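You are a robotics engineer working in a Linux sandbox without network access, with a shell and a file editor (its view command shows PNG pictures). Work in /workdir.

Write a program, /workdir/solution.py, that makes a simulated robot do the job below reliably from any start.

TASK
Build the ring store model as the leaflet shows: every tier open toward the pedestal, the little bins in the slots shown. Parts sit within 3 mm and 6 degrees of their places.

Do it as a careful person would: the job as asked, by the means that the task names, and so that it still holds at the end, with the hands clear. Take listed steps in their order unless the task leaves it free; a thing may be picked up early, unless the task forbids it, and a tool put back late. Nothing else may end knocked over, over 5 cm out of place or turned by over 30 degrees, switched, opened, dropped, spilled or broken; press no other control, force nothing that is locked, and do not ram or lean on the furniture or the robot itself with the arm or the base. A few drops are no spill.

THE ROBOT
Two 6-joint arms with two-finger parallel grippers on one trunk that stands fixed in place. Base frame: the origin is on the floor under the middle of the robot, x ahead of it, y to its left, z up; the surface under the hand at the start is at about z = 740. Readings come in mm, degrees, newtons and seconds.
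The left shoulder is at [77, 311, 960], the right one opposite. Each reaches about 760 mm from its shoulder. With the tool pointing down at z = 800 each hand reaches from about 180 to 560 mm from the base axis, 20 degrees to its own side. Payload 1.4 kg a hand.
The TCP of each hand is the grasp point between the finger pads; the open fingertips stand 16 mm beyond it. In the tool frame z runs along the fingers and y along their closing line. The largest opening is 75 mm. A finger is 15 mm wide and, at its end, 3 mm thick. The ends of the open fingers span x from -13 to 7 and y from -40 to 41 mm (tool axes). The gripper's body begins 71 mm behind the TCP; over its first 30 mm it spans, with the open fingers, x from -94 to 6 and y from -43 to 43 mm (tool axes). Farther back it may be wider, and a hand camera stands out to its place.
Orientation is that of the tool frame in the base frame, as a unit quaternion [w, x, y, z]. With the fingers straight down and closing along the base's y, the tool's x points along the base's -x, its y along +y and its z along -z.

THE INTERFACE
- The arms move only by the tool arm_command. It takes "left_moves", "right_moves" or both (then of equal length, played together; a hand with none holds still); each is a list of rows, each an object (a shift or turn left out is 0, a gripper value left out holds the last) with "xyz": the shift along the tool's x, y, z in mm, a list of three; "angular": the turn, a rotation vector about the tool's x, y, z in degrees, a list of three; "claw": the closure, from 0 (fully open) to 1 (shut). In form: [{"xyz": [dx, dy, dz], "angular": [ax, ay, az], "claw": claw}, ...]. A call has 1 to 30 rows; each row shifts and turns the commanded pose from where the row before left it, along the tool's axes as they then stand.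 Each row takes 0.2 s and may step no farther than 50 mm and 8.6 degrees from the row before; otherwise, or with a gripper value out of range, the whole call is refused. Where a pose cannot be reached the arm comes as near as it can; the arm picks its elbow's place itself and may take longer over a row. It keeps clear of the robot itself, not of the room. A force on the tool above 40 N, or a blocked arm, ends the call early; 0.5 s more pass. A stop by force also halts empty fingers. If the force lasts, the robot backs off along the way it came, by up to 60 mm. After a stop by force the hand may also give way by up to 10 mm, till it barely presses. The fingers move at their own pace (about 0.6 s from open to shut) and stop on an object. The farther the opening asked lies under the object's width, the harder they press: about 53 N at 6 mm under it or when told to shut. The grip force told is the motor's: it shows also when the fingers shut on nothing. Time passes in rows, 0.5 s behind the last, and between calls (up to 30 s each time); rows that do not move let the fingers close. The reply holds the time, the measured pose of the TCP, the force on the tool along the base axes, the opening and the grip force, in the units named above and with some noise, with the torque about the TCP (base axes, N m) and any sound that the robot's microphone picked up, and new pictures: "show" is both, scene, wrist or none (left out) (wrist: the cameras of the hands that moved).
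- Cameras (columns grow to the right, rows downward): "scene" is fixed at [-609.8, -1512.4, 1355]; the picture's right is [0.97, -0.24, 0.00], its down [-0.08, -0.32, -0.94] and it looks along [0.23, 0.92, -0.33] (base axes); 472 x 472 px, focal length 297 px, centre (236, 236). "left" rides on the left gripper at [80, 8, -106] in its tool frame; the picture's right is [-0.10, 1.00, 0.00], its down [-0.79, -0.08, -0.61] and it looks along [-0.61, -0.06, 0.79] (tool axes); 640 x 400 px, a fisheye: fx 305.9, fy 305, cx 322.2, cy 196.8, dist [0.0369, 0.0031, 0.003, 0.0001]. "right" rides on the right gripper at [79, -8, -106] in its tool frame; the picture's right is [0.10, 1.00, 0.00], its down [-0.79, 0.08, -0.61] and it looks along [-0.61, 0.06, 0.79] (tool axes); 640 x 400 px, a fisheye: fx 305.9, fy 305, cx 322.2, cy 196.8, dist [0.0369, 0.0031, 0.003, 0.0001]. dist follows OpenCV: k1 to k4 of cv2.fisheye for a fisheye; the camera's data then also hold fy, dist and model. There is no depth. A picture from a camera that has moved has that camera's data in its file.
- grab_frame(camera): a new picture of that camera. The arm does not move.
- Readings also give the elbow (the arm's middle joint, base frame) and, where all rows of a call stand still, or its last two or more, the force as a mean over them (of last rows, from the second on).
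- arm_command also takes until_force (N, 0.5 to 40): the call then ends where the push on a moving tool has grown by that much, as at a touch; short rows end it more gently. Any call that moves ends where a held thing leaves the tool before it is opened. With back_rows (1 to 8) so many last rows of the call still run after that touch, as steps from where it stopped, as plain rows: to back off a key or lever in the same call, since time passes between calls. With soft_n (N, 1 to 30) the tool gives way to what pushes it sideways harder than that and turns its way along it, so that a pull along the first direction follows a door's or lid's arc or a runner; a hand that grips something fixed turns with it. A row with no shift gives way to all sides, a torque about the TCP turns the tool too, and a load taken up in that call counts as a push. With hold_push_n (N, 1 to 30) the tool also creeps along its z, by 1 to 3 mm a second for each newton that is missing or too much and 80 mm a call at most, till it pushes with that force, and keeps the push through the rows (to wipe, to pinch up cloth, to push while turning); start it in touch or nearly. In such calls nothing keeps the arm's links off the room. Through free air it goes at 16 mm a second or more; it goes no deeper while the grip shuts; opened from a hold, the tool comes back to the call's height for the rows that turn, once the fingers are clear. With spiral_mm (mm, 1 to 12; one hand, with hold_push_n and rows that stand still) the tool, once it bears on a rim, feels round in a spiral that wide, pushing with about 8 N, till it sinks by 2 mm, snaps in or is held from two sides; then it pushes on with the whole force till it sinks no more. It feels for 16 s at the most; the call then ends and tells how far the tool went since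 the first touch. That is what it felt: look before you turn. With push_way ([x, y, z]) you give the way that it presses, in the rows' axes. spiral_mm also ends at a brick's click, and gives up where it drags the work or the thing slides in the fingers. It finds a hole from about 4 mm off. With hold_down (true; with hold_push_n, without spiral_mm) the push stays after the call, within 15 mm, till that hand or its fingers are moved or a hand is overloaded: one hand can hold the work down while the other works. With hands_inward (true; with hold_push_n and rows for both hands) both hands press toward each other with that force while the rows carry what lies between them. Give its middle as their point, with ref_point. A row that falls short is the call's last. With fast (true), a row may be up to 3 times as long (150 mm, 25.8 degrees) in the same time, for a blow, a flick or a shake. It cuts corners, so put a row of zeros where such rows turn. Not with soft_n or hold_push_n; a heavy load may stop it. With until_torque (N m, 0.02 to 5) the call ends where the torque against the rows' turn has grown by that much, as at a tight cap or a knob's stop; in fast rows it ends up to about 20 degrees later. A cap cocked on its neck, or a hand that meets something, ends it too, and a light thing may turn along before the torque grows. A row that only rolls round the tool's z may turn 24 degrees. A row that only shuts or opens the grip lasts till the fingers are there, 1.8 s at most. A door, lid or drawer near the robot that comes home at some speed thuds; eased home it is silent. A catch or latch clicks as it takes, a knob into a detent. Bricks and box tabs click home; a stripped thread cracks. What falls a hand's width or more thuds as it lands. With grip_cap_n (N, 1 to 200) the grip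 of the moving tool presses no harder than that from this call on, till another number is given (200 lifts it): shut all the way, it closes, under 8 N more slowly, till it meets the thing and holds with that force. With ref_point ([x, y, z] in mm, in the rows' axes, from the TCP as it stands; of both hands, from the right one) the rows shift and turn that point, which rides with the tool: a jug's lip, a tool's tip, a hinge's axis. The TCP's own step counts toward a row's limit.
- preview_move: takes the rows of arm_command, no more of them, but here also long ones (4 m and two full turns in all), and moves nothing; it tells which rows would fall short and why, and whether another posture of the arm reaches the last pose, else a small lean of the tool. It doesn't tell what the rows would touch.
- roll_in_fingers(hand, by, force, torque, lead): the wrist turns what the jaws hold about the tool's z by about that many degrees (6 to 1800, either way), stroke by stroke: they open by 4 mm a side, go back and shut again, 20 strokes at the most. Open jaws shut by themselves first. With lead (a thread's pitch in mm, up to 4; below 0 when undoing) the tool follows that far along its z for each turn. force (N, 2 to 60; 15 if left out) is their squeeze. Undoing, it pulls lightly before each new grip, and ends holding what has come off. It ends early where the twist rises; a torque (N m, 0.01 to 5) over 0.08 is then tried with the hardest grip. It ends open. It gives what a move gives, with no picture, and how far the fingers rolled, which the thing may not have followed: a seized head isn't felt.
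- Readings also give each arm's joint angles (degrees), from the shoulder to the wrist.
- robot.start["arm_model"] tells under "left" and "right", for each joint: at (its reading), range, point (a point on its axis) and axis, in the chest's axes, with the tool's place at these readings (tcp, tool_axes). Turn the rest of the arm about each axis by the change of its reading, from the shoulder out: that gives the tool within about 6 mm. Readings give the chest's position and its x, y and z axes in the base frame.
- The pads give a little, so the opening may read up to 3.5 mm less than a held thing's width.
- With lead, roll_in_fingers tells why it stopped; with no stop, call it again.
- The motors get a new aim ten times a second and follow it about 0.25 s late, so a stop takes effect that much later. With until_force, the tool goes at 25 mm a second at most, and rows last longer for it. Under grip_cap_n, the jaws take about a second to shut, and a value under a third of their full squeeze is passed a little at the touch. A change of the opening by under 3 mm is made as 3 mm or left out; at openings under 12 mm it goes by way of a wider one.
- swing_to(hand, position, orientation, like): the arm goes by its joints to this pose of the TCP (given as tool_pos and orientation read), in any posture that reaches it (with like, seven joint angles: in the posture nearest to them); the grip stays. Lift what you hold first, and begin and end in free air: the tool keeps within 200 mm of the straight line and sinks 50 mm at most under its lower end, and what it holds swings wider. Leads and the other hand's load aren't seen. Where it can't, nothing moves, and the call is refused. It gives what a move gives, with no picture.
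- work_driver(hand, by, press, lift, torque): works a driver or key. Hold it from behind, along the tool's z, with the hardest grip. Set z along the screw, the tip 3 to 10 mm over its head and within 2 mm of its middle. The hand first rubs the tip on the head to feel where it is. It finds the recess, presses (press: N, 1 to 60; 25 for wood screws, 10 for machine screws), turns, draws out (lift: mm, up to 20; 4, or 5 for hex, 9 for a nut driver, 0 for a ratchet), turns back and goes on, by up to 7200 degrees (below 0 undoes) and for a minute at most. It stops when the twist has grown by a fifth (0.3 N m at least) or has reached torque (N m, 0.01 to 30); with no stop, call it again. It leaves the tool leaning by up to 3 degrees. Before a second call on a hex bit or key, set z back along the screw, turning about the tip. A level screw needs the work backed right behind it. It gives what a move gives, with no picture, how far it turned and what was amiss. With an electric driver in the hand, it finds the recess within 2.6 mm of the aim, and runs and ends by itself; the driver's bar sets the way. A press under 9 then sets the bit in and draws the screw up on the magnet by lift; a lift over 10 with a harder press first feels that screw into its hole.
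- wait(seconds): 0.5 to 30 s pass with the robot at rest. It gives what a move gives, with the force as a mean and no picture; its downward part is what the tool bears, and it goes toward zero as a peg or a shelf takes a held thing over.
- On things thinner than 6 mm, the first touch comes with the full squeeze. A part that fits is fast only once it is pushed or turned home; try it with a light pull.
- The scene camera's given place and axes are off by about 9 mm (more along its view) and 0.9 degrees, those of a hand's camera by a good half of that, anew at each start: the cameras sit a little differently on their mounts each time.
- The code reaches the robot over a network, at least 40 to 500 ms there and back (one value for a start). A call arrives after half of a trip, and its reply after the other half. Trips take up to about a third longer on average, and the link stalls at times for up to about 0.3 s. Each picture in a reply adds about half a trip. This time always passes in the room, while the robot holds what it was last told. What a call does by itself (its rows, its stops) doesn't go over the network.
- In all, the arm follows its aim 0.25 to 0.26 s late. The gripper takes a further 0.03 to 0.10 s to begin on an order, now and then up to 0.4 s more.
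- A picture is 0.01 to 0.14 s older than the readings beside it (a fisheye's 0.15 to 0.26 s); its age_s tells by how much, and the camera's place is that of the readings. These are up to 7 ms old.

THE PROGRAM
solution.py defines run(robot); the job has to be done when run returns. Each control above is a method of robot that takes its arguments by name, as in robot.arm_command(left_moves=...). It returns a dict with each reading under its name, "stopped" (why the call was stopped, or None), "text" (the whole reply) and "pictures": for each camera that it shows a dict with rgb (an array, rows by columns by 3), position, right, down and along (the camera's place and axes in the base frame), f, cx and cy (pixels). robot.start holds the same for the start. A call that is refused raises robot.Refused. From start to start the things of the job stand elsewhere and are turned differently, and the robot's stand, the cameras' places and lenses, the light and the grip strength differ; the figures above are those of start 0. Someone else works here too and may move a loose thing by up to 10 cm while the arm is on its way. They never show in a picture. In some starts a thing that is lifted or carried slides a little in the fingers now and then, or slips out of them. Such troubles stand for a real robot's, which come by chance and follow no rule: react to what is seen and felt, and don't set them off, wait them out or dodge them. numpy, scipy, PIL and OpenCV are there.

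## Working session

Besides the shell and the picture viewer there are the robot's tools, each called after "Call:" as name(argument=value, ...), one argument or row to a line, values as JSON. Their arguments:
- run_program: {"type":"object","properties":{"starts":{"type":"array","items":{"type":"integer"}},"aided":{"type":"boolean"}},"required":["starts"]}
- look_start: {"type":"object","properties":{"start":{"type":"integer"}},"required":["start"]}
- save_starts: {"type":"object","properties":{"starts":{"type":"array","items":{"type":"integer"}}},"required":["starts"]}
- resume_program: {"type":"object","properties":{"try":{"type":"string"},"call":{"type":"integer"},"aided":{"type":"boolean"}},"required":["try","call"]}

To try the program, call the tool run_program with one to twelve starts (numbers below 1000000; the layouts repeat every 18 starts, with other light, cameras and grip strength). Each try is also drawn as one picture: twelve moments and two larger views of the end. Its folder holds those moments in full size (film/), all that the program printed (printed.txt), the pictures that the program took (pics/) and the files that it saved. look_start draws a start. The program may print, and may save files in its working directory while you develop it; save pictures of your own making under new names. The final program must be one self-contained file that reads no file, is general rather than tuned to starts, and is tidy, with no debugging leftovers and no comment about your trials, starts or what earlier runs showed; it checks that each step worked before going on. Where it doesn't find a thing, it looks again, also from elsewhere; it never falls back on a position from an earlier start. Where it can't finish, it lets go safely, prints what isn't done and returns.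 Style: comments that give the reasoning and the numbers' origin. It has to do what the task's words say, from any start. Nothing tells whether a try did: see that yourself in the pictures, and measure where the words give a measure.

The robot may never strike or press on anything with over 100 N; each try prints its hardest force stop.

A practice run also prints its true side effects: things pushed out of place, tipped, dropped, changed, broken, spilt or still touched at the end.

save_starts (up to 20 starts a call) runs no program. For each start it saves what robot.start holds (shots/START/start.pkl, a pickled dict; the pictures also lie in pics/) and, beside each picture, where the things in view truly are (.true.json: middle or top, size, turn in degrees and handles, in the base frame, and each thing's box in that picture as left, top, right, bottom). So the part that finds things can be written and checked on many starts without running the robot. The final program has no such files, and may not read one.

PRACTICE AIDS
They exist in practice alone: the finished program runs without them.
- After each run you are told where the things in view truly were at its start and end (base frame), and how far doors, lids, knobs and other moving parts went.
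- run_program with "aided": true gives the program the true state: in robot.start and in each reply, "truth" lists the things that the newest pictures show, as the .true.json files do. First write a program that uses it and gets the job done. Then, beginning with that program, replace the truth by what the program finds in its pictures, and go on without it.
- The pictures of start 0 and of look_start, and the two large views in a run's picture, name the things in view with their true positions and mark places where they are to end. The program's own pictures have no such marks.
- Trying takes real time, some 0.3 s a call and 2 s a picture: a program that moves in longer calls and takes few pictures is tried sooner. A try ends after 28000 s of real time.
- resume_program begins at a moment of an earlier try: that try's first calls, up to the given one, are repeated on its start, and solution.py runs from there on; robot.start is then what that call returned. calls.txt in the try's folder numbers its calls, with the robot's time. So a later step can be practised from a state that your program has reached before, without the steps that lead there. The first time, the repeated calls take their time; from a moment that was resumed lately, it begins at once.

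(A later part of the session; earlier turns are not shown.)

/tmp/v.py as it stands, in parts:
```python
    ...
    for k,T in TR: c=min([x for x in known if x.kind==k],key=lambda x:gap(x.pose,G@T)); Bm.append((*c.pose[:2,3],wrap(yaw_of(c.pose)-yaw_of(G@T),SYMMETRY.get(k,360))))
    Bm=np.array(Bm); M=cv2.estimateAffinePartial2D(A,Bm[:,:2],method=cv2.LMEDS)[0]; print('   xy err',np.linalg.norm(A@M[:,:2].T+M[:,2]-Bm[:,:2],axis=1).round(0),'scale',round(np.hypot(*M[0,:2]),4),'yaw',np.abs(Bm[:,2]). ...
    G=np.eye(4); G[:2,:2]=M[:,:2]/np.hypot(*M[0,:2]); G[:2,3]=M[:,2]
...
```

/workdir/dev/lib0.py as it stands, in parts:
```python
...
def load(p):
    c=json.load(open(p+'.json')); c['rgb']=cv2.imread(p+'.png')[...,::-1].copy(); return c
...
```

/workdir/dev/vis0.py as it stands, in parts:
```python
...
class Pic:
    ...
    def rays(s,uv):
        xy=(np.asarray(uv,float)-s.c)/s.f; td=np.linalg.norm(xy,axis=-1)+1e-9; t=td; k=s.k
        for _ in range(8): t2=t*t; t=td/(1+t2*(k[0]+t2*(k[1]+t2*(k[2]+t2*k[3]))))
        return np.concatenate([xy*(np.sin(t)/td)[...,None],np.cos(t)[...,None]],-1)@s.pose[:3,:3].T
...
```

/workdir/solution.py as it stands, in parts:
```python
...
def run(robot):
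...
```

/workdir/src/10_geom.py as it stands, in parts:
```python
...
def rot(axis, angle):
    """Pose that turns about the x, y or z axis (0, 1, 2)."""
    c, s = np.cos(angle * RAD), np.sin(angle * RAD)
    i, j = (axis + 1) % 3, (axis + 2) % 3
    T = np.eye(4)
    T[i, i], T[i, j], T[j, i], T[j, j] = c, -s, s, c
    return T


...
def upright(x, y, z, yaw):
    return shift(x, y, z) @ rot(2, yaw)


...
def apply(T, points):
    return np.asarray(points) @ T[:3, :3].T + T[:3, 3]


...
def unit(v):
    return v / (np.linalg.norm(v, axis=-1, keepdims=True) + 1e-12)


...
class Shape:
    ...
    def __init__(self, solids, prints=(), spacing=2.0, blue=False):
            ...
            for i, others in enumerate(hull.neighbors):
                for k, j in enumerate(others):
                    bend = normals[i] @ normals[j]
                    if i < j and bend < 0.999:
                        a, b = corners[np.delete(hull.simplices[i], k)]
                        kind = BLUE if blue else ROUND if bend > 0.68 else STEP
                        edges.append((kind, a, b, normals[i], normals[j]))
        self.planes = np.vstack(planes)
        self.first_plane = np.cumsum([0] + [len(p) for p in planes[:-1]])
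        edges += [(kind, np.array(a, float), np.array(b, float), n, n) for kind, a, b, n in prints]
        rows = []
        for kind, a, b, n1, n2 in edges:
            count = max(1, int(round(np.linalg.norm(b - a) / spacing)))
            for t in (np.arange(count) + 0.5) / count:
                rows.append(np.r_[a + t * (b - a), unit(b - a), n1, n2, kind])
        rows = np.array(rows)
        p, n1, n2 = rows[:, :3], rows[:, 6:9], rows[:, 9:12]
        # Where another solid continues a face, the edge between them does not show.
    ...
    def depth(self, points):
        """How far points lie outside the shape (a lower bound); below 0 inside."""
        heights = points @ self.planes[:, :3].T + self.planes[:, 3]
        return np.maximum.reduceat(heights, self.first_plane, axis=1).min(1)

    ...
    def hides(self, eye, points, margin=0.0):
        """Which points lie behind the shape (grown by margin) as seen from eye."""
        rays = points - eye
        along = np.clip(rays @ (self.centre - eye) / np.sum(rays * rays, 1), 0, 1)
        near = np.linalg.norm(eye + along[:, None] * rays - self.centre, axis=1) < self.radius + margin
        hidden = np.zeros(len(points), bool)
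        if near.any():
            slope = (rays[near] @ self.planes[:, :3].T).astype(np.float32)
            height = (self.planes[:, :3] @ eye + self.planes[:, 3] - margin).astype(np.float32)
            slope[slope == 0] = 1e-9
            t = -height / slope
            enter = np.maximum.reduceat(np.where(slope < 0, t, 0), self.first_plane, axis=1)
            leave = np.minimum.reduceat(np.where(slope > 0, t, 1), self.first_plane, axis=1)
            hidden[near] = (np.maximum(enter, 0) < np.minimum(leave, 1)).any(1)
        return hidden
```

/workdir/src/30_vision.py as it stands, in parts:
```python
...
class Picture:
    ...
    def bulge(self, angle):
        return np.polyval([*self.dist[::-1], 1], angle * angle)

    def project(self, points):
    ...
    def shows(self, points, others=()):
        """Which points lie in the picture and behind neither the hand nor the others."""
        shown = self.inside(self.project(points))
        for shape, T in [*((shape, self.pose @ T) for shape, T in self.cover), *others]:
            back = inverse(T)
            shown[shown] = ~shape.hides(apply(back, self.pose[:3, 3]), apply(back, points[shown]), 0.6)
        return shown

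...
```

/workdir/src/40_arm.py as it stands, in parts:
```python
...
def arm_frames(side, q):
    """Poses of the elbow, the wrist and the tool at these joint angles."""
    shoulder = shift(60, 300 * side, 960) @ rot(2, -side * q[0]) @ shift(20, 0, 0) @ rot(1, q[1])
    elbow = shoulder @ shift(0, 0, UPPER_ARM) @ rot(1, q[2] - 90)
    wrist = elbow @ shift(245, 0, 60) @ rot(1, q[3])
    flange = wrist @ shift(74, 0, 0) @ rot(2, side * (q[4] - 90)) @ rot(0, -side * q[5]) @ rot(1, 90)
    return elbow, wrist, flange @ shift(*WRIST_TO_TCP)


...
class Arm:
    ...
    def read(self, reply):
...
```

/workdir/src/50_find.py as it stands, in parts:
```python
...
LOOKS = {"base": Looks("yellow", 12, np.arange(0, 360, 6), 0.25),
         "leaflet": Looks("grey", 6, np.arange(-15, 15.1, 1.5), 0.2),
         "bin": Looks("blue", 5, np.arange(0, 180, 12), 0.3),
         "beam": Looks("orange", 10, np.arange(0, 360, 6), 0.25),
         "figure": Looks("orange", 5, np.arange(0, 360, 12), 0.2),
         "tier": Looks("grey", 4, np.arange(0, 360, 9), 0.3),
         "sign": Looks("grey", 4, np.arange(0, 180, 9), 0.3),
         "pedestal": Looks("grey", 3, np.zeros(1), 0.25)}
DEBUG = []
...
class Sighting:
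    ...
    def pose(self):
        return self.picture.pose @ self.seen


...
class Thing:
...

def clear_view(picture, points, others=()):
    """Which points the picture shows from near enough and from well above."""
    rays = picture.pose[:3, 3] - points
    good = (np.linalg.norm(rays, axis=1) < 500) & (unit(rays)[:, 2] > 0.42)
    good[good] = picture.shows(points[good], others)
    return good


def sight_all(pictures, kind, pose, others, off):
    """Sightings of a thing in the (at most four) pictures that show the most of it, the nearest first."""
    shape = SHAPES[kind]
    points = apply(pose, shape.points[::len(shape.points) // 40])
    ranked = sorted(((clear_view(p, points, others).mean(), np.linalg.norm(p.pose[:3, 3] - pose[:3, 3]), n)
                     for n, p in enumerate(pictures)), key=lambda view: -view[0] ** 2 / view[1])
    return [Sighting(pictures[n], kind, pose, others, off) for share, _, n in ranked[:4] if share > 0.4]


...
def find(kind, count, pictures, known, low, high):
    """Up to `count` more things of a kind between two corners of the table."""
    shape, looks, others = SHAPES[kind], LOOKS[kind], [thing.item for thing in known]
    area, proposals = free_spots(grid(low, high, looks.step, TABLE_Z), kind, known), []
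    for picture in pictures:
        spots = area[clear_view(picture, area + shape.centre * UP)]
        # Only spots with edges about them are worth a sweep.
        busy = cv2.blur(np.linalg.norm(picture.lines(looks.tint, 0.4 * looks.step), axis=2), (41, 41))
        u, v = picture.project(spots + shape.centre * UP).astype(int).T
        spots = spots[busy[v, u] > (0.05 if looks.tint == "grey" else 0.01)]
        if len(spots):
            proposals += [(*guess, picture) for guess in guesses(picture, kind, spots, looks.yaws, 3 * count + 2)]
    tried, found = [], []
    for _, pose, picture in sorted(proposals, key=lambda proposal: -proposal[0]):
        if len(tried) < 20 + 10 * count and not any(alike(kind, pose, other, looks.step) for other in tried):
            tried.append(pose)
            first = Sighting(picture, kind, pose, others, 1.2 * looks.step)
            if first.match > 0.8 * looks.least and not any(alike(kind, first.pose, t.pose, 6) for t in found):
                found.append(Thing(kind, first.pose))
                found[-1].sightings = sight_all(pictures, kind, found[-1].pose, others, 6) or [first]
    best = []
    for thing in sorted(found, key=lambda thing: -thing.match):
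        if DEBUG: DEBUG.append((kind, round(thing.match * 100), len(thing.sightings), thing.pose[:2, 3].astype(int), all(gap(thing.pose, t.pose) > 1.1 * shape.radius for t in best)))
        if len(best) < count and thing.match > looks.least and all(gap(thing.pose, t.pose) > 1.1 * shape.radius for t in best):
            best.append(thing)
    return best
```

```bash
cd /workdir && sed -i 's/cv2.estimateAffinePartial2D(A,Bm\[:,:2\],/cv2.estimateAffinePartial2D(A,Bm[:,:2].copy(),/' /tmp/v.py && cp /tmp/v.py dev/tfind.py && export OMP_NUM_THREADS=1 OPENBLAS_NUM_THREADS=1 && python - <<'E'
import cProfile,pstats,sys
sys.argv=['x','13']
cProfile.run(open('/workdir/dev/tfind.py').read(),'/tmp/prof')
pstats.Stats('/tmp/prof').sort_stats('tottime').print_stats(14)
E
```

```text
== 13
leaflet 1 1s [62/-]  bin 7 5s [79/-]  beam 1 3s [69/29]  figure 1 2s [57/-]  tier 9 13s [32/-]  sign 1 5s [62/40]  pedestal 1 3s [66/15]   rms [0.5 0.5 0.7 0.6 0.6 0.5] 1
   xy err [0. 1. 1. 1. 1. 0. 0. 1. 1. 0. 1. 0. 0. 1. 0. 1.] scale 1.0056 yaw 0.9
    [('leaflet', 629, -135, 9), ('beam', 536, 281, -92), ('figure', 520, -355, 69), ('sign', 560, -183, 107), ('pedestal', 527, -272, 3)]
Sun Dec 27 05:40:56 2026    /tmp/prof

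         14499598 function calls (14476839 primitive calls) in 42.509 seconds

   Ordered by: internal time
   List reduced from 2726 to 14 due to restriction <14>

   ncalls  tottime  percall  cumtime  percall filename:lineno(function)
   468620    5.696    0.000    5.696    0.000 {method 'reduce' of 'numpy.ufunc' objects}
    79596    3.293    0.000    8.076    0.000 /workdir/src/10_geom.py:156(hides)
    19825    3.213    0.000    3.213    0.000 {remap}
    64217    2.876    0.000    5.935    0.000 /workdir/src/30_vision.py:31(project)
      146    2.825    0.019   12.405    0.085 /workdir/src/50_find.py:32(sweep)
    29378    2.493    0.000    2.493    0.000 {method 'reduceat' of 'numpy.ufunc' objects}
     3635    1.748    0.000    4.972    0.001 /workdir/src/30_vision.py:95(peaks)
   230083    1.618    0.000    1.646    0.000 /workdir/src/10_geom.py:50(apply)
      870    1.253    0.001   13.607    0.016 /workdir/src/30_vision.py:124(track)
    14540    0.924    0.000    2.256    0.000 /workdir/src/30_vision.py:99(<genexpr>)
      817    0.790    0.001    5.192    0.006 /workdir/src/30_vision.py:151(search)
```

```bash
cd /workdir && python - <<'E'
s=open('/workdir/src/50_find.py').read()
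s=s.replace('''    for picture in pictures:
        spots = area[clear_view(picture, area + shape.centre * UP)]
''','''    # Each spot is tried in the four nearest pictures that show it.
    middles = area + shape.centre * UP
    ranges = np.array([np.where(clear_view(p, middles), np.linalg.norm(middles - p.pose[:3, 3], axis=1), np.inf)
                       for p in pictures])
    for picture, near in zip(pictures, np.isfinite(ranges) & (ranges <= np.sort(ranges, 0)[:4][-1])):
        spots = area[near]
''')
open('/workdir/src/50_find.py','w').write(s)
s=open('/workdir/src/30_vision.py').read()
s=s.replace("        return np.polyval([*self.dist[::-1], 1], angle * angle)\n","        a, (k1, k2, k3, k4) = angle * angle, self.dist\n        return 1 + a * (k1 + a * (k2 + a * (k3 + a * k4)))\n")
open('/workdir/src/30_vision.py','w').write(s)
s=open('/workdir/src/10_geom.py').read()
s=s.replace('''        rays = points - eye
        along = np.clip(rays @ (self.centre - eye) / np.sum(rays * rays, 1), 0, 1)
        near = np.linalg.norm(eye + along[:, None] * rays - self.centre, axis=1) < self.radius + margin
''','''        rays, middle = points - eye, self.centre - eye
        lengths, reach = np.einsum("ij,ij->i", rays, rays), rays @ middle
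        along = (reach / lengths).clip(0, 1)
        near = middle @ middle - along * (2 * reach - along * lengths) < (self.radius + margin) ** 2
''')
s=s.replace('''            slope = (rays[near] @ self.planes[:, :3].T).astype(np.float32)
            height = (self.planes[:, :3] @ eye + self.planes[:, 3] - margin).astype(np.float32)
''','''            slope = (self.planes[:, :3] @ rays[near].T).astype(np.float32)
            height = (self.planes[:, :3] @ eye + self.planes[:, 3] - margin).astype(np.float32)[:, None]
''')
s=s.replace('''            enter = np.maximum.reduceat(np.where(slope < 0, t, 0), self.first_plane, axis=1)
            leave = np.minimum.reduceat(np.where(slope > 0, t, 1), self.first_plane, axis=1)
            hidden[near] = (np.maximum(enter, 0) < np.minimum(leave, 1)).any(1)''','''            enter, leave = np.where(slope < 0, t, 0), np.where(slope > 0, t, 1)
            hidden[near] = np.any([enter[i].max(0, initial=0) < leave[i].min(0, initial=1) for i in self.faces], 0)''')
s=s.replace('''        self.first_plane = np.cumsum([0] + [len(p) for p in planes[:-1]])
''','''        ends = np.cumsum([0] + [len(p) for p in planes])
        self.faces = [slice(a, b) for a, b in zip(ends, ends[1:])]      # each solid's rows of the planes
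''')
s=s.replace('''        heights = points @ self.planes[:, :3].T + self.planes[:, 3]
        return np.maximum.reduceat(heights, self.first_plane, axis=1).min(1)''','''        heights = self.planes[:, :3] @ points.T + self.planes[:, 3:]
        return np.min([heights[i].max(0) for i in self.faces], 0)''')
open('/workdir/src/10_geom.py','w').write(s)
s=open('/workdir/src/30_vision.py').read()
s=s.replace('''        for shape, T in [*((shape, self.pose @ T) for shape, T in self.cover), *others]:
''','''        if not shown.any():
            return shown
        # Only things near the bundle of rays need a closer look.
        eye, middle = self.pose[:3, 3], points[shown].mean(0)
        spread, way = np.linalg.norm(points[shown] - middle, axis=1).max(), middle - eye
        for shape, T in [*((shape, self.pose @ T) for shape, T in self.cover), *others]:
            to = apply(T, shape.centre) - eye
            off = to - way * min(max(to @ way / (way @ way), 0), 1)
            if off @ off > (spread + shape.radius) ** 2:
                continue
''')
s=s.replace("~shape.hides(apply(back, self.pose[:3, 3]), apply","~shape.hides(apply(back, eye), apply")
open('/workdir/src/30_vision.py','w').write(s)
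E
sed -i '1i import os; os.environ["OMP_NUM_THREADS"]=os.environ["OPENBLAS_NUM_THREADS"]="1"' dev/dev.py; echo 'cv2.setNumThreads(1)' >> dev/dev.py
python dev/tfind.py 2 0 10 11 12 > /tmp/o1 & python dev/tfind.py 13 17 4 9 > /tmp/o2; wait; cat /tmp/o1 /tmp/o2
```

```text
== 2
leaflet 1 2s [66/-]  bin 7 4s [84/12]  beam 1 2s [66/26]  figure 1 2s [54/3]  tier 9 9s [42/9]  sign 1 4s [74/31]  pedestal 1 2s [60/13]   rms [0.8 0.6 0.7 0.5 0.6 0.5] 1
   xy err [0. 1. 0. 1. 1. 1. 1. 0. 0. 0. 0. 1. 1. 1. 1. 0.] scale 1.0045 yaw 0.8
    [('leaflet', 620, -193, 4), ('beam', 608, 243, 63), ('figure', 411, -395, -33), ('sign', 341, -546, 168), ('pedestal', 204, -514, 0)]
== 0
leaflet 1 1s [66/-]  bin 7 4s [76/-]  beam 1 2s [68/26]  figure 1 2s [57/-]  tier 9 7s [35/-]  sign 1 3s [67/43]  pedestal 1 2s [64/20]   rms [0.5 0.7 0.6 0.5 0.4 0.5] 1
   xy err [1. 1. 1. 1. 0. 0. 1. 0. 0. 1. 0. 1. 1. 0. 0. 1.] scale 1.0048 yaw 1.0
    [('leaflet', 680, 46, 10), ('beam', 592, 346, -90), ('figure', 410, -283, 43), ('sign', 448, -354, 151), ('pedestal', 550, -342, 2)]
== 10
leaflet 0 1s [18/18]  bin 7 4s [81/-]  beam 1 1s [65/-]  figure 1 1s [59/9]  tier 9 7s [32/17]  sign 1 3s [67/40]  pedestal 1 2s [57/27]   rms [0.5 0.5 0.6 0.6 0.4 0.6] 1
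   xy err [1. 1. 1. 1. 0. 0. 0. 1. 1. 1. 0. 0. 0. 1. 0. 0.] scale 1.0036 yaw 1.0
    [('beam', 648, 427, -89), ('figure', 661, -163, -5), ('sign', 483, -283, 160), ('pedestal', 736, -304, -1)]
== 11
leaflet 0 1s [17/16]  bin 7 3s [70/-]  beam 1 1s [67/20]  figure 1 1s [41/-]  tier 9 8s [35/8]  sign 1 3s [64/36]  pedestal 1 2s [48/19]   rms [0.7 0.5 0.7 0.5 0.7 0.7] 1
   xy err [0. 0. 0. 1. 0. 0. 0. 1. 0. 1. 1. 1. 1. 1. 0. 1.] scale 1.006 yaw 0.8
    [('beam', 769, 249, 22), ('figure', 628, -517, 41), ('sign', 600, -359, 73), ('pedestal', 370, -550, -1)]
== 12
leaflet 1 1s [62/-]  bin 7 4s [77/17]  beam 1 2s [68/20]  figure 1 2s [56/-]  tier 9 8s [32/13]  sign 1 3s [54/35]  pedestal 1 2s [62/24]   rms [0.4 0.3 0.7 0.5 0.6 0.7] 1
   xy err [1. 1. 1. 1. 0. 1. 1. 1. 1. 1. 0. 1. 1. 0. 0. 0.] scale 1.0049 yaw 1.0
    [('leaflet', 684, -74, -3), ('beam', 589, 242, -93), ('figure', 283, -143, -77), ('sign', 278, -450, 93), ('pedestal', 500, -321, 0)]
== 13
leaflet 1 1s [62/-]  bin 7 3s [79/-]  beam 1 2s [69/29]  figure 1 2s [57/15]  tier 9 9s [32/-]  sign 1 3s [62/40]  pedestal 1 2s [66/15]   rms [0.5 0.5 0.7 0.6 0.6 0.5] 1
   xy err [0. 1. 1. 1. 1. 0. 0. 1. 1. 0. 1. 0. 0. 1. 0. 1.] scale 1.0056 yaw 1.0
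    [('leaflet', 629, -135, 9), ('beam', 535, 281, -92), ('figure', 520, -355, 69), ('sign', 560, -184, 107), ('pedestal', 527, -272, 3)]
== 17
leaflet 1 1s [56/-]  bin 7 4s [80/-]  beam 1 2s [75/33]  figure 1 2s [56/-]  tier 9 7s [33/19]  sign 1 3s [65/37]  pedestal 1 2s [63/14]   rms [0.5 0.5 0.5 0.5 0.6 0.6] 1
   xy err [1. 0. 1. 1. 1. 0. 1. 0. 1. 1. 1. 1. 1. 0. 0. 0.] scale 1.0038 yaw 0.9
    [('leaflet', 665, 53, -4), ('beam', 663, 317, 167), ('figure', 493, -180, -65), ('sign', 414, -143, 115), ('pedestal', 593, -11, 0)]
== 4
leaflet 1 1s [70/-]  bin 7 3s [74/13]  beam 1 2s [70/23]  figure 1 1s [57/12]  tier 9 8s [38/20]  sign 1 3s [71/40]  pedestal 1 2s [61/12]   rms [0.6 0.6 0.8 0.6 0.7 0.6] 1
   xy err [1. 0. 1. 1. 0. 1. 0. 1. 1. 0. 0. 1. 1. 1. 1. 0.] scale 1.0049 yaw 0.8
    [('leaflet', 636, -192, 4), ('beam', 537, 133, -86), ('figure', 511, -616, 164), ('sign', 547, -417, 35), ('pedestal', 268, -177, 2)]
== 9
leaflet 1 1s [62/-]  bin 7 4s [83/2]  beam 1 2s [66/24]  figure 1 2s [57/-]  tier 8 7s [29/3]  sign 1 3s [65/39]  pedestal 1 2s [55/20]   rms [0.5 0.6 0.7 0.6 0.6 0.7] 1
   xy err [ 0.  1.  0.  1.  0.  1.  1.  0.  0.  0.  1.  1.  1. 80.  0.  0.] scale 1.0046 yaw 172.6
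    [('leaflet', 694, -30, -2), ('beam', 593, 308, -94), ('figure', 410, -291, -10), ('sign', 275, -172, 19), ('pedestal', 336, -484, 0)]
```

```bash
cd /workdir && python - <<'E'
s=open('/workdir/src/50_find.py').read()
s=s.replace('''1.5), 0.2),''','''1.5), 0.35),''').replace("180, 12), 0.3)","180, 12), 0.45)").replace('"orange", 10, np.arange(0, 360, 6), 0.25)','"orange", 10, np.arange(0, 360, 6), 0.42)').replace("360, 12), 0.2)","360, 12), 0.28)").replace("360, 9), 0.3)","360, 9), 0.25)").replace("180, 9), 0.3)","180, 9), 0.45)").replace("np.zeros(1), 0.25)","np.zeros(1), 0.35)")
s=s.replace('''def clear_view(picture, points, others=()):
    """Which points the picture shows from near enough and from well above."""
    rays = picture.pose[:3, 3] - points
    good = (np.linalg.norm(rays, axis=1) < 500) & (unit(rays)[:, 2] > 0.42)
''','''def clear_view(picture, kind, points, others=()):
    """Which points the picture shows from near enough and from well above; the leaflet is large and upright."""
    rays = picture.pose[:3, 3] - points
    good = (np.linalg.norm(rays, axis=1) < 550) & (unit(rays)[:, 2] > 0.4) | (kind == "leaflet")
''')
s=s.replace("clear_view(p, points, others)","clear_view(p, kind, points, others)").replace("clear_view(p, middles)","clear_view(p, kind, middles)")
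s=s.replace('''                found.append(Thing(kind, first.pose))
                found[-1].sightings = sight_all(pictures, kind, found[-1].pose, others, 6) or [first]
''','''                # A tier looks much the same when turned half round, so both ways compete.
                for turn in (0, 180) if kind == "tier" else (0,):
                    found.append(Thing(kind, first.pose @ rot(2, turn)))
                    found[-1].sightings = sight_all(pictures, kind, found[-1].pose, others, 6) or [first][turn:]
''')
open('/workdir/src/50_find.py','w').write(s)
s=open('/workdir/src/10_geom.py').read()
s=s.replace('''    """Pose that turns about the x, y or z axis (0, 1, 2)."""''','''    """Pose that turns about the x, y or z axis (0, 1, 2); for several angles, a stack of poses."""''')
s=s.replace('''    T = np.eye(4)
    T[i, i], T[i, j], T[j, i], T[j, j] = c, -s, s, c
''','''    T = np.zeros(np.shape(angle) + (4, 4))
    T[..., axis, axis] = T[..., 3, 3] = 1
    T[..., i, i], T[..., i, j], T[..., j, i], T[..., j, j] = c, -s, s, c
''')
s=s.replace('''    return np.asarray(points) @ T[:3, :3].T + T[:3, 3]
''','''    if T.ndim > 2:
        return points @ T[..., :3, :3].swapaxes(-1, -2) + T[..., None, :3, 3]
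    return np.asarray(points) @ T[:3, :3].T + T[:3, 3]
''')
open('/workdir/src/10_geom.py','w').write(s)
s=open('/workdir/src/40_arm.py').read()
s=s.replace('''    """Poses of the elbow, the wrist and the tool at these joint angles."""
''','''    """Poses of the elbow, the wrist and the tool at these joint angles (or at each of a stack)."""
    q = np.moveaxis(q, -1, 0)
''')
open('/workdir/src/40_arm.py','w').write(s)
E
sed -i 's/(820,base.pose\[1,3\]+120)/(900,base.pose[1,3]+120)/; s/(780,650)/(820,650)/' dev/tfind.py
python dev/tfind.py 10 11 > /tmp/o1 & python dev/tfind.py 9 3 2>/dev/null > /tmp/o2; wait; cat /tmp/o1 /tmp/o2; python - <<'E'
import pickle
k=pickle.load(open('/workdir/dev/keep.pkl','rb')); print(type(k),len(k)); print(k[0] if isinstance(k,list) else k.keys())
E
```

```text
== 10
leaflet 1 2s [67/-]  bin 7 2s [79/-]  beam 1 1s [65/-]  figure 1 2s [59/-]  tier 9 10s [32/19]  sign 1 3s [67/40]  pedestal 1 2s [58/27]   rms [0.6 0.7 0.8 0.6 0.5 0.6] 1
   xy err [1. 1. 1. 1. 0. 0. 1. 1. 1. 1. 0. 0. 0. 1. 0. 0.] scale 1.0036 yaw 1.0
    [('leaflet', 745, 60, 0), ('beam', 648, 427, -89), ('figure', 660, -163, -5), ('sign', 483, -283, 160), ('pedestal', 736, -304, -1)]
== 11
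leaflet 1 1s [57/-]  bin 7 2s [70/-]  beam 1 1s [71/-]  figure 1 1s [41/-]  tier 9 12s [36/17]  sign 1 4s [64/36]  pedestal 1 2s [48/14]   rms [0.8 0.7 0.7 0.5 0.6 0.8] 1
   xy err [0. 0. 1. 1. 0. 1. 0. 1. 0. 1. 1. 1. 0. 1. 0. 1.] scale 1.0066 yaw 0.9
    [('leaflet', 781, -132, 5), ('beam', 769, 250, 22), ('figure', 629, -517, 41), ('sign', 601, -360, 73), ('pedestal', 370, -550, -1)]
== 9
leaflet 1 2s [67/-]  bin 7 2s [83/-]  beam 1 2s [69/24]  figure 1 2s [57/-]  tier 9 10s [29/5]  sign 1 3s [65/44]  pedestal 1 2s [55/15]   rms [0.5 0.6 0.8 0.6 0.6 0.7] 1
   xy err [0. 1. 0. 1. 0. 1. 1. 0. 0. 0. 1. 1. 0. 1. 0. 0.] scale 1.0044 yaw 1.0
    [('leaflet', 692, -30, -2), ('beam', 593, 308, -94), ('figure', 410, -291, -10), ('sign', 275, -172, 19), ('pedestal', 336, -484, 0)]
<class 'list'> 260
(array([[[ 5.09524552e-01, -8.47290819e-01, -1.49943321e-01,
          3.60000000e+02],
        [-8.12825661e-01, -5.31129239e-01,  2.39199030e-01,
          5.04474025e+02],
        [-2.82310424e-01,  0.00000000e+00, -9.59323107e-01,
          7.80000000e+02],
        [ 0.00000000e+00,  0.00000000e+00,  0.00000000e+00,
          1.00000000e+00]],

       [[ 5.09524552e-01, -8.47290819e-01, -1.49943321e-01,
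          3.52000000e+02],
        [-8.12825661e-01, -5.31129239e-01,  2.39199030e-01,
          5.04474025e+02],
        [-2.82310424e-01,  0.00000000e+00, -9.59323107e-01,
          7.80000000e+02],
        [ 0.00000000e+00,  0.00000000e+00,  0.00000000e+00,
          1.00000000e+00]],

       [[ 5.09524552e-01, -8.47290819e-01, -1.49943321e-01,
          3.44000000e+02],
        [-8.12825661e-01, -5.31129239e-01,  2.39199030e-01,
          5.04474025e+02],
        [-2.82310424e-01,  0.00000000e+00, -9.59323107e-01,
          7.80000000e+02],
        [ 0.00000000e+00,  0.00000000e+00,  0.00000000e+00,
          1.00000000e+00]],

       [[ 5.09524552e-01, -8.47290819e-01, -1.49943321e-01,
          3.36000000e+02],
        [-8.12825661e-01, -5.31129239e-01,  2.39199030e-01,
          5.04474025e+02],
        [-2.82310424e-01,  0.00000000e+00, -9.59323107e-01,
          7.80000000e+02],
        [ 0.00000000e+00,  0.00000000e+00,  0.00000000e+00,
          1.00000000e+00]],

       [[ 5.09524552e-01, -8.47290819e-01, -1.49943321e-01,
          3.28000000e+02],
        [-8.12825661e-01, -5.31129239e-01,  2.39199030e-01,
          5.04474025e+02],
        [-2.82310424e-01,  0.00000000e+00, -9.59323107e-01,
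          7.80000000e+02],
        [ 0.00000000e+00,  0.00000000e+00,  0.00000000e+00,
          1.00000000e+00]],

       [[ 5.09524552e-01, -8.47290819e-01, -1.49943321e-01,
          3.20000000e+02],
        [-8.12825661e-01, -5.31129239e-01,  2.39199030e-01,
          5.04474025e+02],
        [-2.82310424e-01,  0.00000000e+00, -9.59323107e-01,
          7.80000000e+02],
        [ 0.00000000e+00,  0.00000000e+00,  0.00000000e+00,
          1.00000000e+00]],

       [[ 5.09524552e-01, -8.47290819e-01, -1.49943321e-01,
          3.12000000e+02],
        [-8.12825661e-01, -5.31129239e-01,  2.39199030e-01,
          5.04474025e+02],
        [-2.82310424e-01,  0.00000000e+00, -9.59323107e-01,
          7.80000000e+02],
        [ 0.00000000e+00,  0.00000000e+00,  0.00000000e+00,
          1.00000000e+00]],

       [[ 5.09524552e-01, -8.47290819e-01, -1.49943321e-01,
          3.04000000e+02],
        [-8.12825661e-01, -5.31129239e-01,  2.39199030e-01,
          5.04474025e+02],
        [-2.82310424e-01,  0.00000000e+00, -9.59323107e-01,
          7.80000000e+02],
        [ 0.00000000e+00,  0.00000000e+00,  0.00000000e+00,
          1.00000000e+00]],

       [[ 5.09524552e-01, -8.47290819e-01, -1.49943321e-01,
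          2.96000000e+02],
        [-8.12825661e-01, -5.31129239e-01,  2.39199030e-01,
          5.04474025e+02],
        [-2.82310424e-01,  0.00000000e+00, -9.59323107e-01,
          7.80000000e+02],
        [ 0.00000000e+00,  0.00000000e+00,  0.00000000e+00,
          1.00000000e+00]],

       [[ 5.09524552e-01, -8.47290819e-01, -1.49943321e-01,
          2.88000000e+02],
        [-8.12825661e-01, -5.31129239e-01,  2.39199030e-01,
          5.04474025e+02],
        [-2.82310424e-01,  0.00000000e+00, -9.59323107e-01,
          7.80000000e+02],
        [ 0.00000000e+00,  0.00000000e+00,  0.00000000e+00,
          1.00000000e+00]],

       [[ 5.09524552e-01, -8.47290819e-01, -1.49943321e-01,
          2.80000000e+02],
        [-8.12825661e-01, -5.31129239e-01,  2.39199030e-01,
          5.04474025e+02],
        [-2.82310424e-01,  0.00000000e+00, -9.59323107e-01,
          7.80000000e+02],
        [ 0.00000000e+00,  0.00000000e+00,  0.00000000e+00,
          1.00000000e+00]],

       [[ 5.09524552e-01, -8.47290819e-01, -1.49943321e-01,
          2.72000000e+02],
        [-8.12825661e-01, -5.31129239e-01,  2.39199030e-01,
          5.04474025e+02],
        [-2.82310424e-01,  0.00000000e+00, -9.59323107e-01,
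          7.80000000e+02],
        [ 0.00000000e+00,  0.00000000e+00,  0.00000000e+00,
          1.00000000e+00]],

       [[ 5.09524552e-01, -8.47290819e-01, -1.49943321e-01,
          2.64000000e+02],
        [-8.12825661e-01, -5.31129239e-01,  2.39199030e-01,
          5.04474025e+02],
        [-2.82310424e-01,  0.00000000e+00, -9.59323107e-01,
          7.80000000e+02],
        [ 0.00000000e+00,  0.00000000e+00,  0.00000000e+00,
          1.00000000e+00]],

       [[ 5.09524552e-01, -8.47290819e-01, -1.49943321e-01,
          2.56000000e+02],
        [-8.12825661e-01, -5.31129239e-01,  2.39199030e-01,
          5.04474025e+02],
        [-2.82310424e-01,  0.00000000e+00, -9.59323107e-01,
          7.80000000e+02],
        [ 0.00000000e+00,  0.00000000e+00,  0.00000000e+00,
          1.00000000e+00]],

       [[ 5.09524552e-01, -8.47290819e-01, -1.49943321e-01,
          2.48000000e+02],
        [-8.12825661e-01, -5.31129239e-01,  2.39199030e-01,
          5.04474025e+02],
        [-2.82310424e-01,  0.00000000e+00, -9.59323107e-01,
          7.80000000e+02],
        [ 0.00000000e+00,  0.00000000e+00,  0.00000000e+00,
          1.00000000e+00]],

       [[ 5.09524552e-01, -8.47290819e-01, -1.49943321e-01,
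          2.40000000e+02],
        [-8.12825661e-01, -5.31129239e-01,  2.39199030e-01,
          5.04474025e+02],
        [-2.82310424e-01,  0.00000000e+00, -9.59323107e-01,
          7.80000000e+02],
        [ 0.00000000e+00,  0.00000000e+00,  0.00000000e+00,
          1.00000000e+00]],

       [[ 5.09524552e-01, -8.47290819e-01, -1.49943321e-01,
          2.32000000e+02],
        [-8.12825661e-01, -5.31129239e-01,  2.39199030e-01,
          5.04474025e+02],
        [-2.82310424e-01,  0.00000000e+00, -9.59323107e-01,
          7.80000000e+02],
        [ 0.00000000e+00,  0.00000000e+00,  0.00000000e+00,
          1.00000000e+00]],

       [[ 5.09524552e-01, -8.47290819e-01, -1.49943321e-01,
          2.24000000e+02],
        [-8.12825661e-01, -5.31129239e-01,  2.39199030e-01,
          5.04474025e+02],
        [-2.82310424e-01,  0.00000000e+00, -9.59323107e-01,
          7.80000000e+02],
        [ 0.00000000e+00,  0.00000000e+00,  0.00000000e+00,
          1.00000000e+00]],

       [[ 5.09524552e-01, -8.47290819e-01, -1.49943321e-01,
          2.16000000e+02],
        [-8.12825661e-01, -5.31129239e-01,  2.39199030e-01,
          5.04474025e+02],
        [-2.82310424e-01,  0.00000000e+00, -9.59323107e-01,
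          7.80000000e+02],
        [ 0.00000000e+00,  0.00000000e+00,  0.00000000e+00,
          1.00000000e+00]],

       [[ 5.09524552e-01, -8.47290819e-01, -1.49943321e-01,
          2.08000000e+02],
        [-8.12825661e-01, -5.31129239e-01,  2.39199030e-01,
          5.04474025e+02],
        [-2.82310424e-01,  0.00000000e+00, -9.59323107e-01,
          7.80000000e+02],
        [ 0.00000000e+00,  0.00000000e+00,  0.00000000e+00,
          1.00000000e+00]],

       [[ 5.09524552e-01, -8.47290819e-01, -1.49943321e-01,
          2.00000000e+02],
        [-8.12825661e-01, -5.31129239e-01,  2.39199030e-01,
          5.04474025e+02],
        [-2.82310424e-01,  0.00000000e+00, -9.59323107e-01,
          7.80000000e+02],
        [ 0.00000000e+00,  0.00000000e+00,  0.00000000e+00,
          1.00000000e+00]],

       [[ 5.09524552e-01, -8.47290819e-01, -1.49943321e-01,
          1.92000000e+02],
        [-8.12825661e-01, -5.31129239e-01,  2.39199030e-01,
          5.04474025e+02],
        [-2.82310424e-01,  0.00000000e+00, -9.59323107e-01,
          7.80000000e+02],
        [ 0.00000000e+00,  0.00000000e+00,  0.00000000e+00,
          1.00000000e+00]],

       [[ 5.09524552e-01, -8.47290819e-01, -1.49943321e-01,
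          1.84000000e+02],
        [-8.12825661e-01, -5.31129239e-01,  2.39199030e-01,
          5.04474025e+02],
        [-2.82310424e-01,  0.00000000e+00, -9.59323107e-01,
          7.80000000e+02],
        [ 0.00000000e+00,  0.00000000e+00,  0.00000000e+00,
          1.00000000e+00]],

       [[ 5.09524552e-01, -8.47290819e-01, -1.49943321e-01,
          1.76000000e+02],
        [-8.12825661e-01, -5.31129239e-01,  2.39199030e-01,
          5.04474025e+02],
        [-2.82310424e-01,  0.00000000e+00, -9.59323107e-01,
          7.80000000e+02],
        [ 0.00000000e+00,  0.00000000e+00,  0.00000000e+00,
          1.00000000e+00]],

       [[ 5.09524552e-01, -8.47290819e-01, -1.49943321e-01,
          1.68000000e+02],
        [-8.12825661e-01, -5.31129239e-01,  2.39199030e-01,
          5.04474025e+02],
        [-2.82310424e-01,  0.00000000e+00, -9.59323107e-01,
          7.80000000e+02],
        [ 0.00000000e+00,  0.00000000e+00,  0.00000000e+00,
          1.00000000e+00]],

       [[ 5.09524552e-01, -8.47290819e-01, -1.49943321e-01,
          1.60000000e+02],
        [-8.12825661e-01, -5.31129239e-01,  2.39199030e-01,
          5.04474025e+02],
        [-2.82310424e-01,  0.00000000e+00, -9.59323107e-01,
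          7.80000000e+02],
        [ 0.00000000e+00,  0.00000000e+00,  0.00000000e+00,
          1.00000000e+00]],

       [[ 5.09524552e-01, -8.47290819e-01, -1.49943321e-01,
          1.52000000e+02],
        [-8.12825661e-01, -5.31129239e-01,  2.39199030e-01,
          5.04474025e+02],
        [-2.82310424e-01,  0.00000000e+00, -9.59323107e-01,
          7.80000000e+02],
        [ 0.00000000e+00,  0.00000000e+00,  0.00000000e+00,
          1.00000000e+00]],

       [[ 5.09524552e-01, -8.47290819e-01, -1.49943321e-01,
          1.44000000e+02],
        [-8.12825661e-01, -5.31129239e-01,  2.39199030e-01,
          5.04474025e+02],
        [-2.82310424e-01,  0.00000000e+00, -9.59323107e-01,
          7.80000000e+02],
        [ 0.00000000e+00,  0.00000000e+00,  0.00000000e+00,
          1.00000000e+00]],

       [[ 5.09524552e-01, -8.47290819e-01, -1.49943321e-01,
          1.36000000e+02],
        [-8.12825661e-01, -5.31129239e-01,  2.39199030e-01,
          5.04474025e+02],
        [-2.82310424e-01,  0.00000000e+00, -9.59323107e-01,
          7.80000000e+02],
        [ 0.00000000e+00,  0.00000000e+00,  0.00000000e+00,
          1.00000000e+00]]]), None, None)
```

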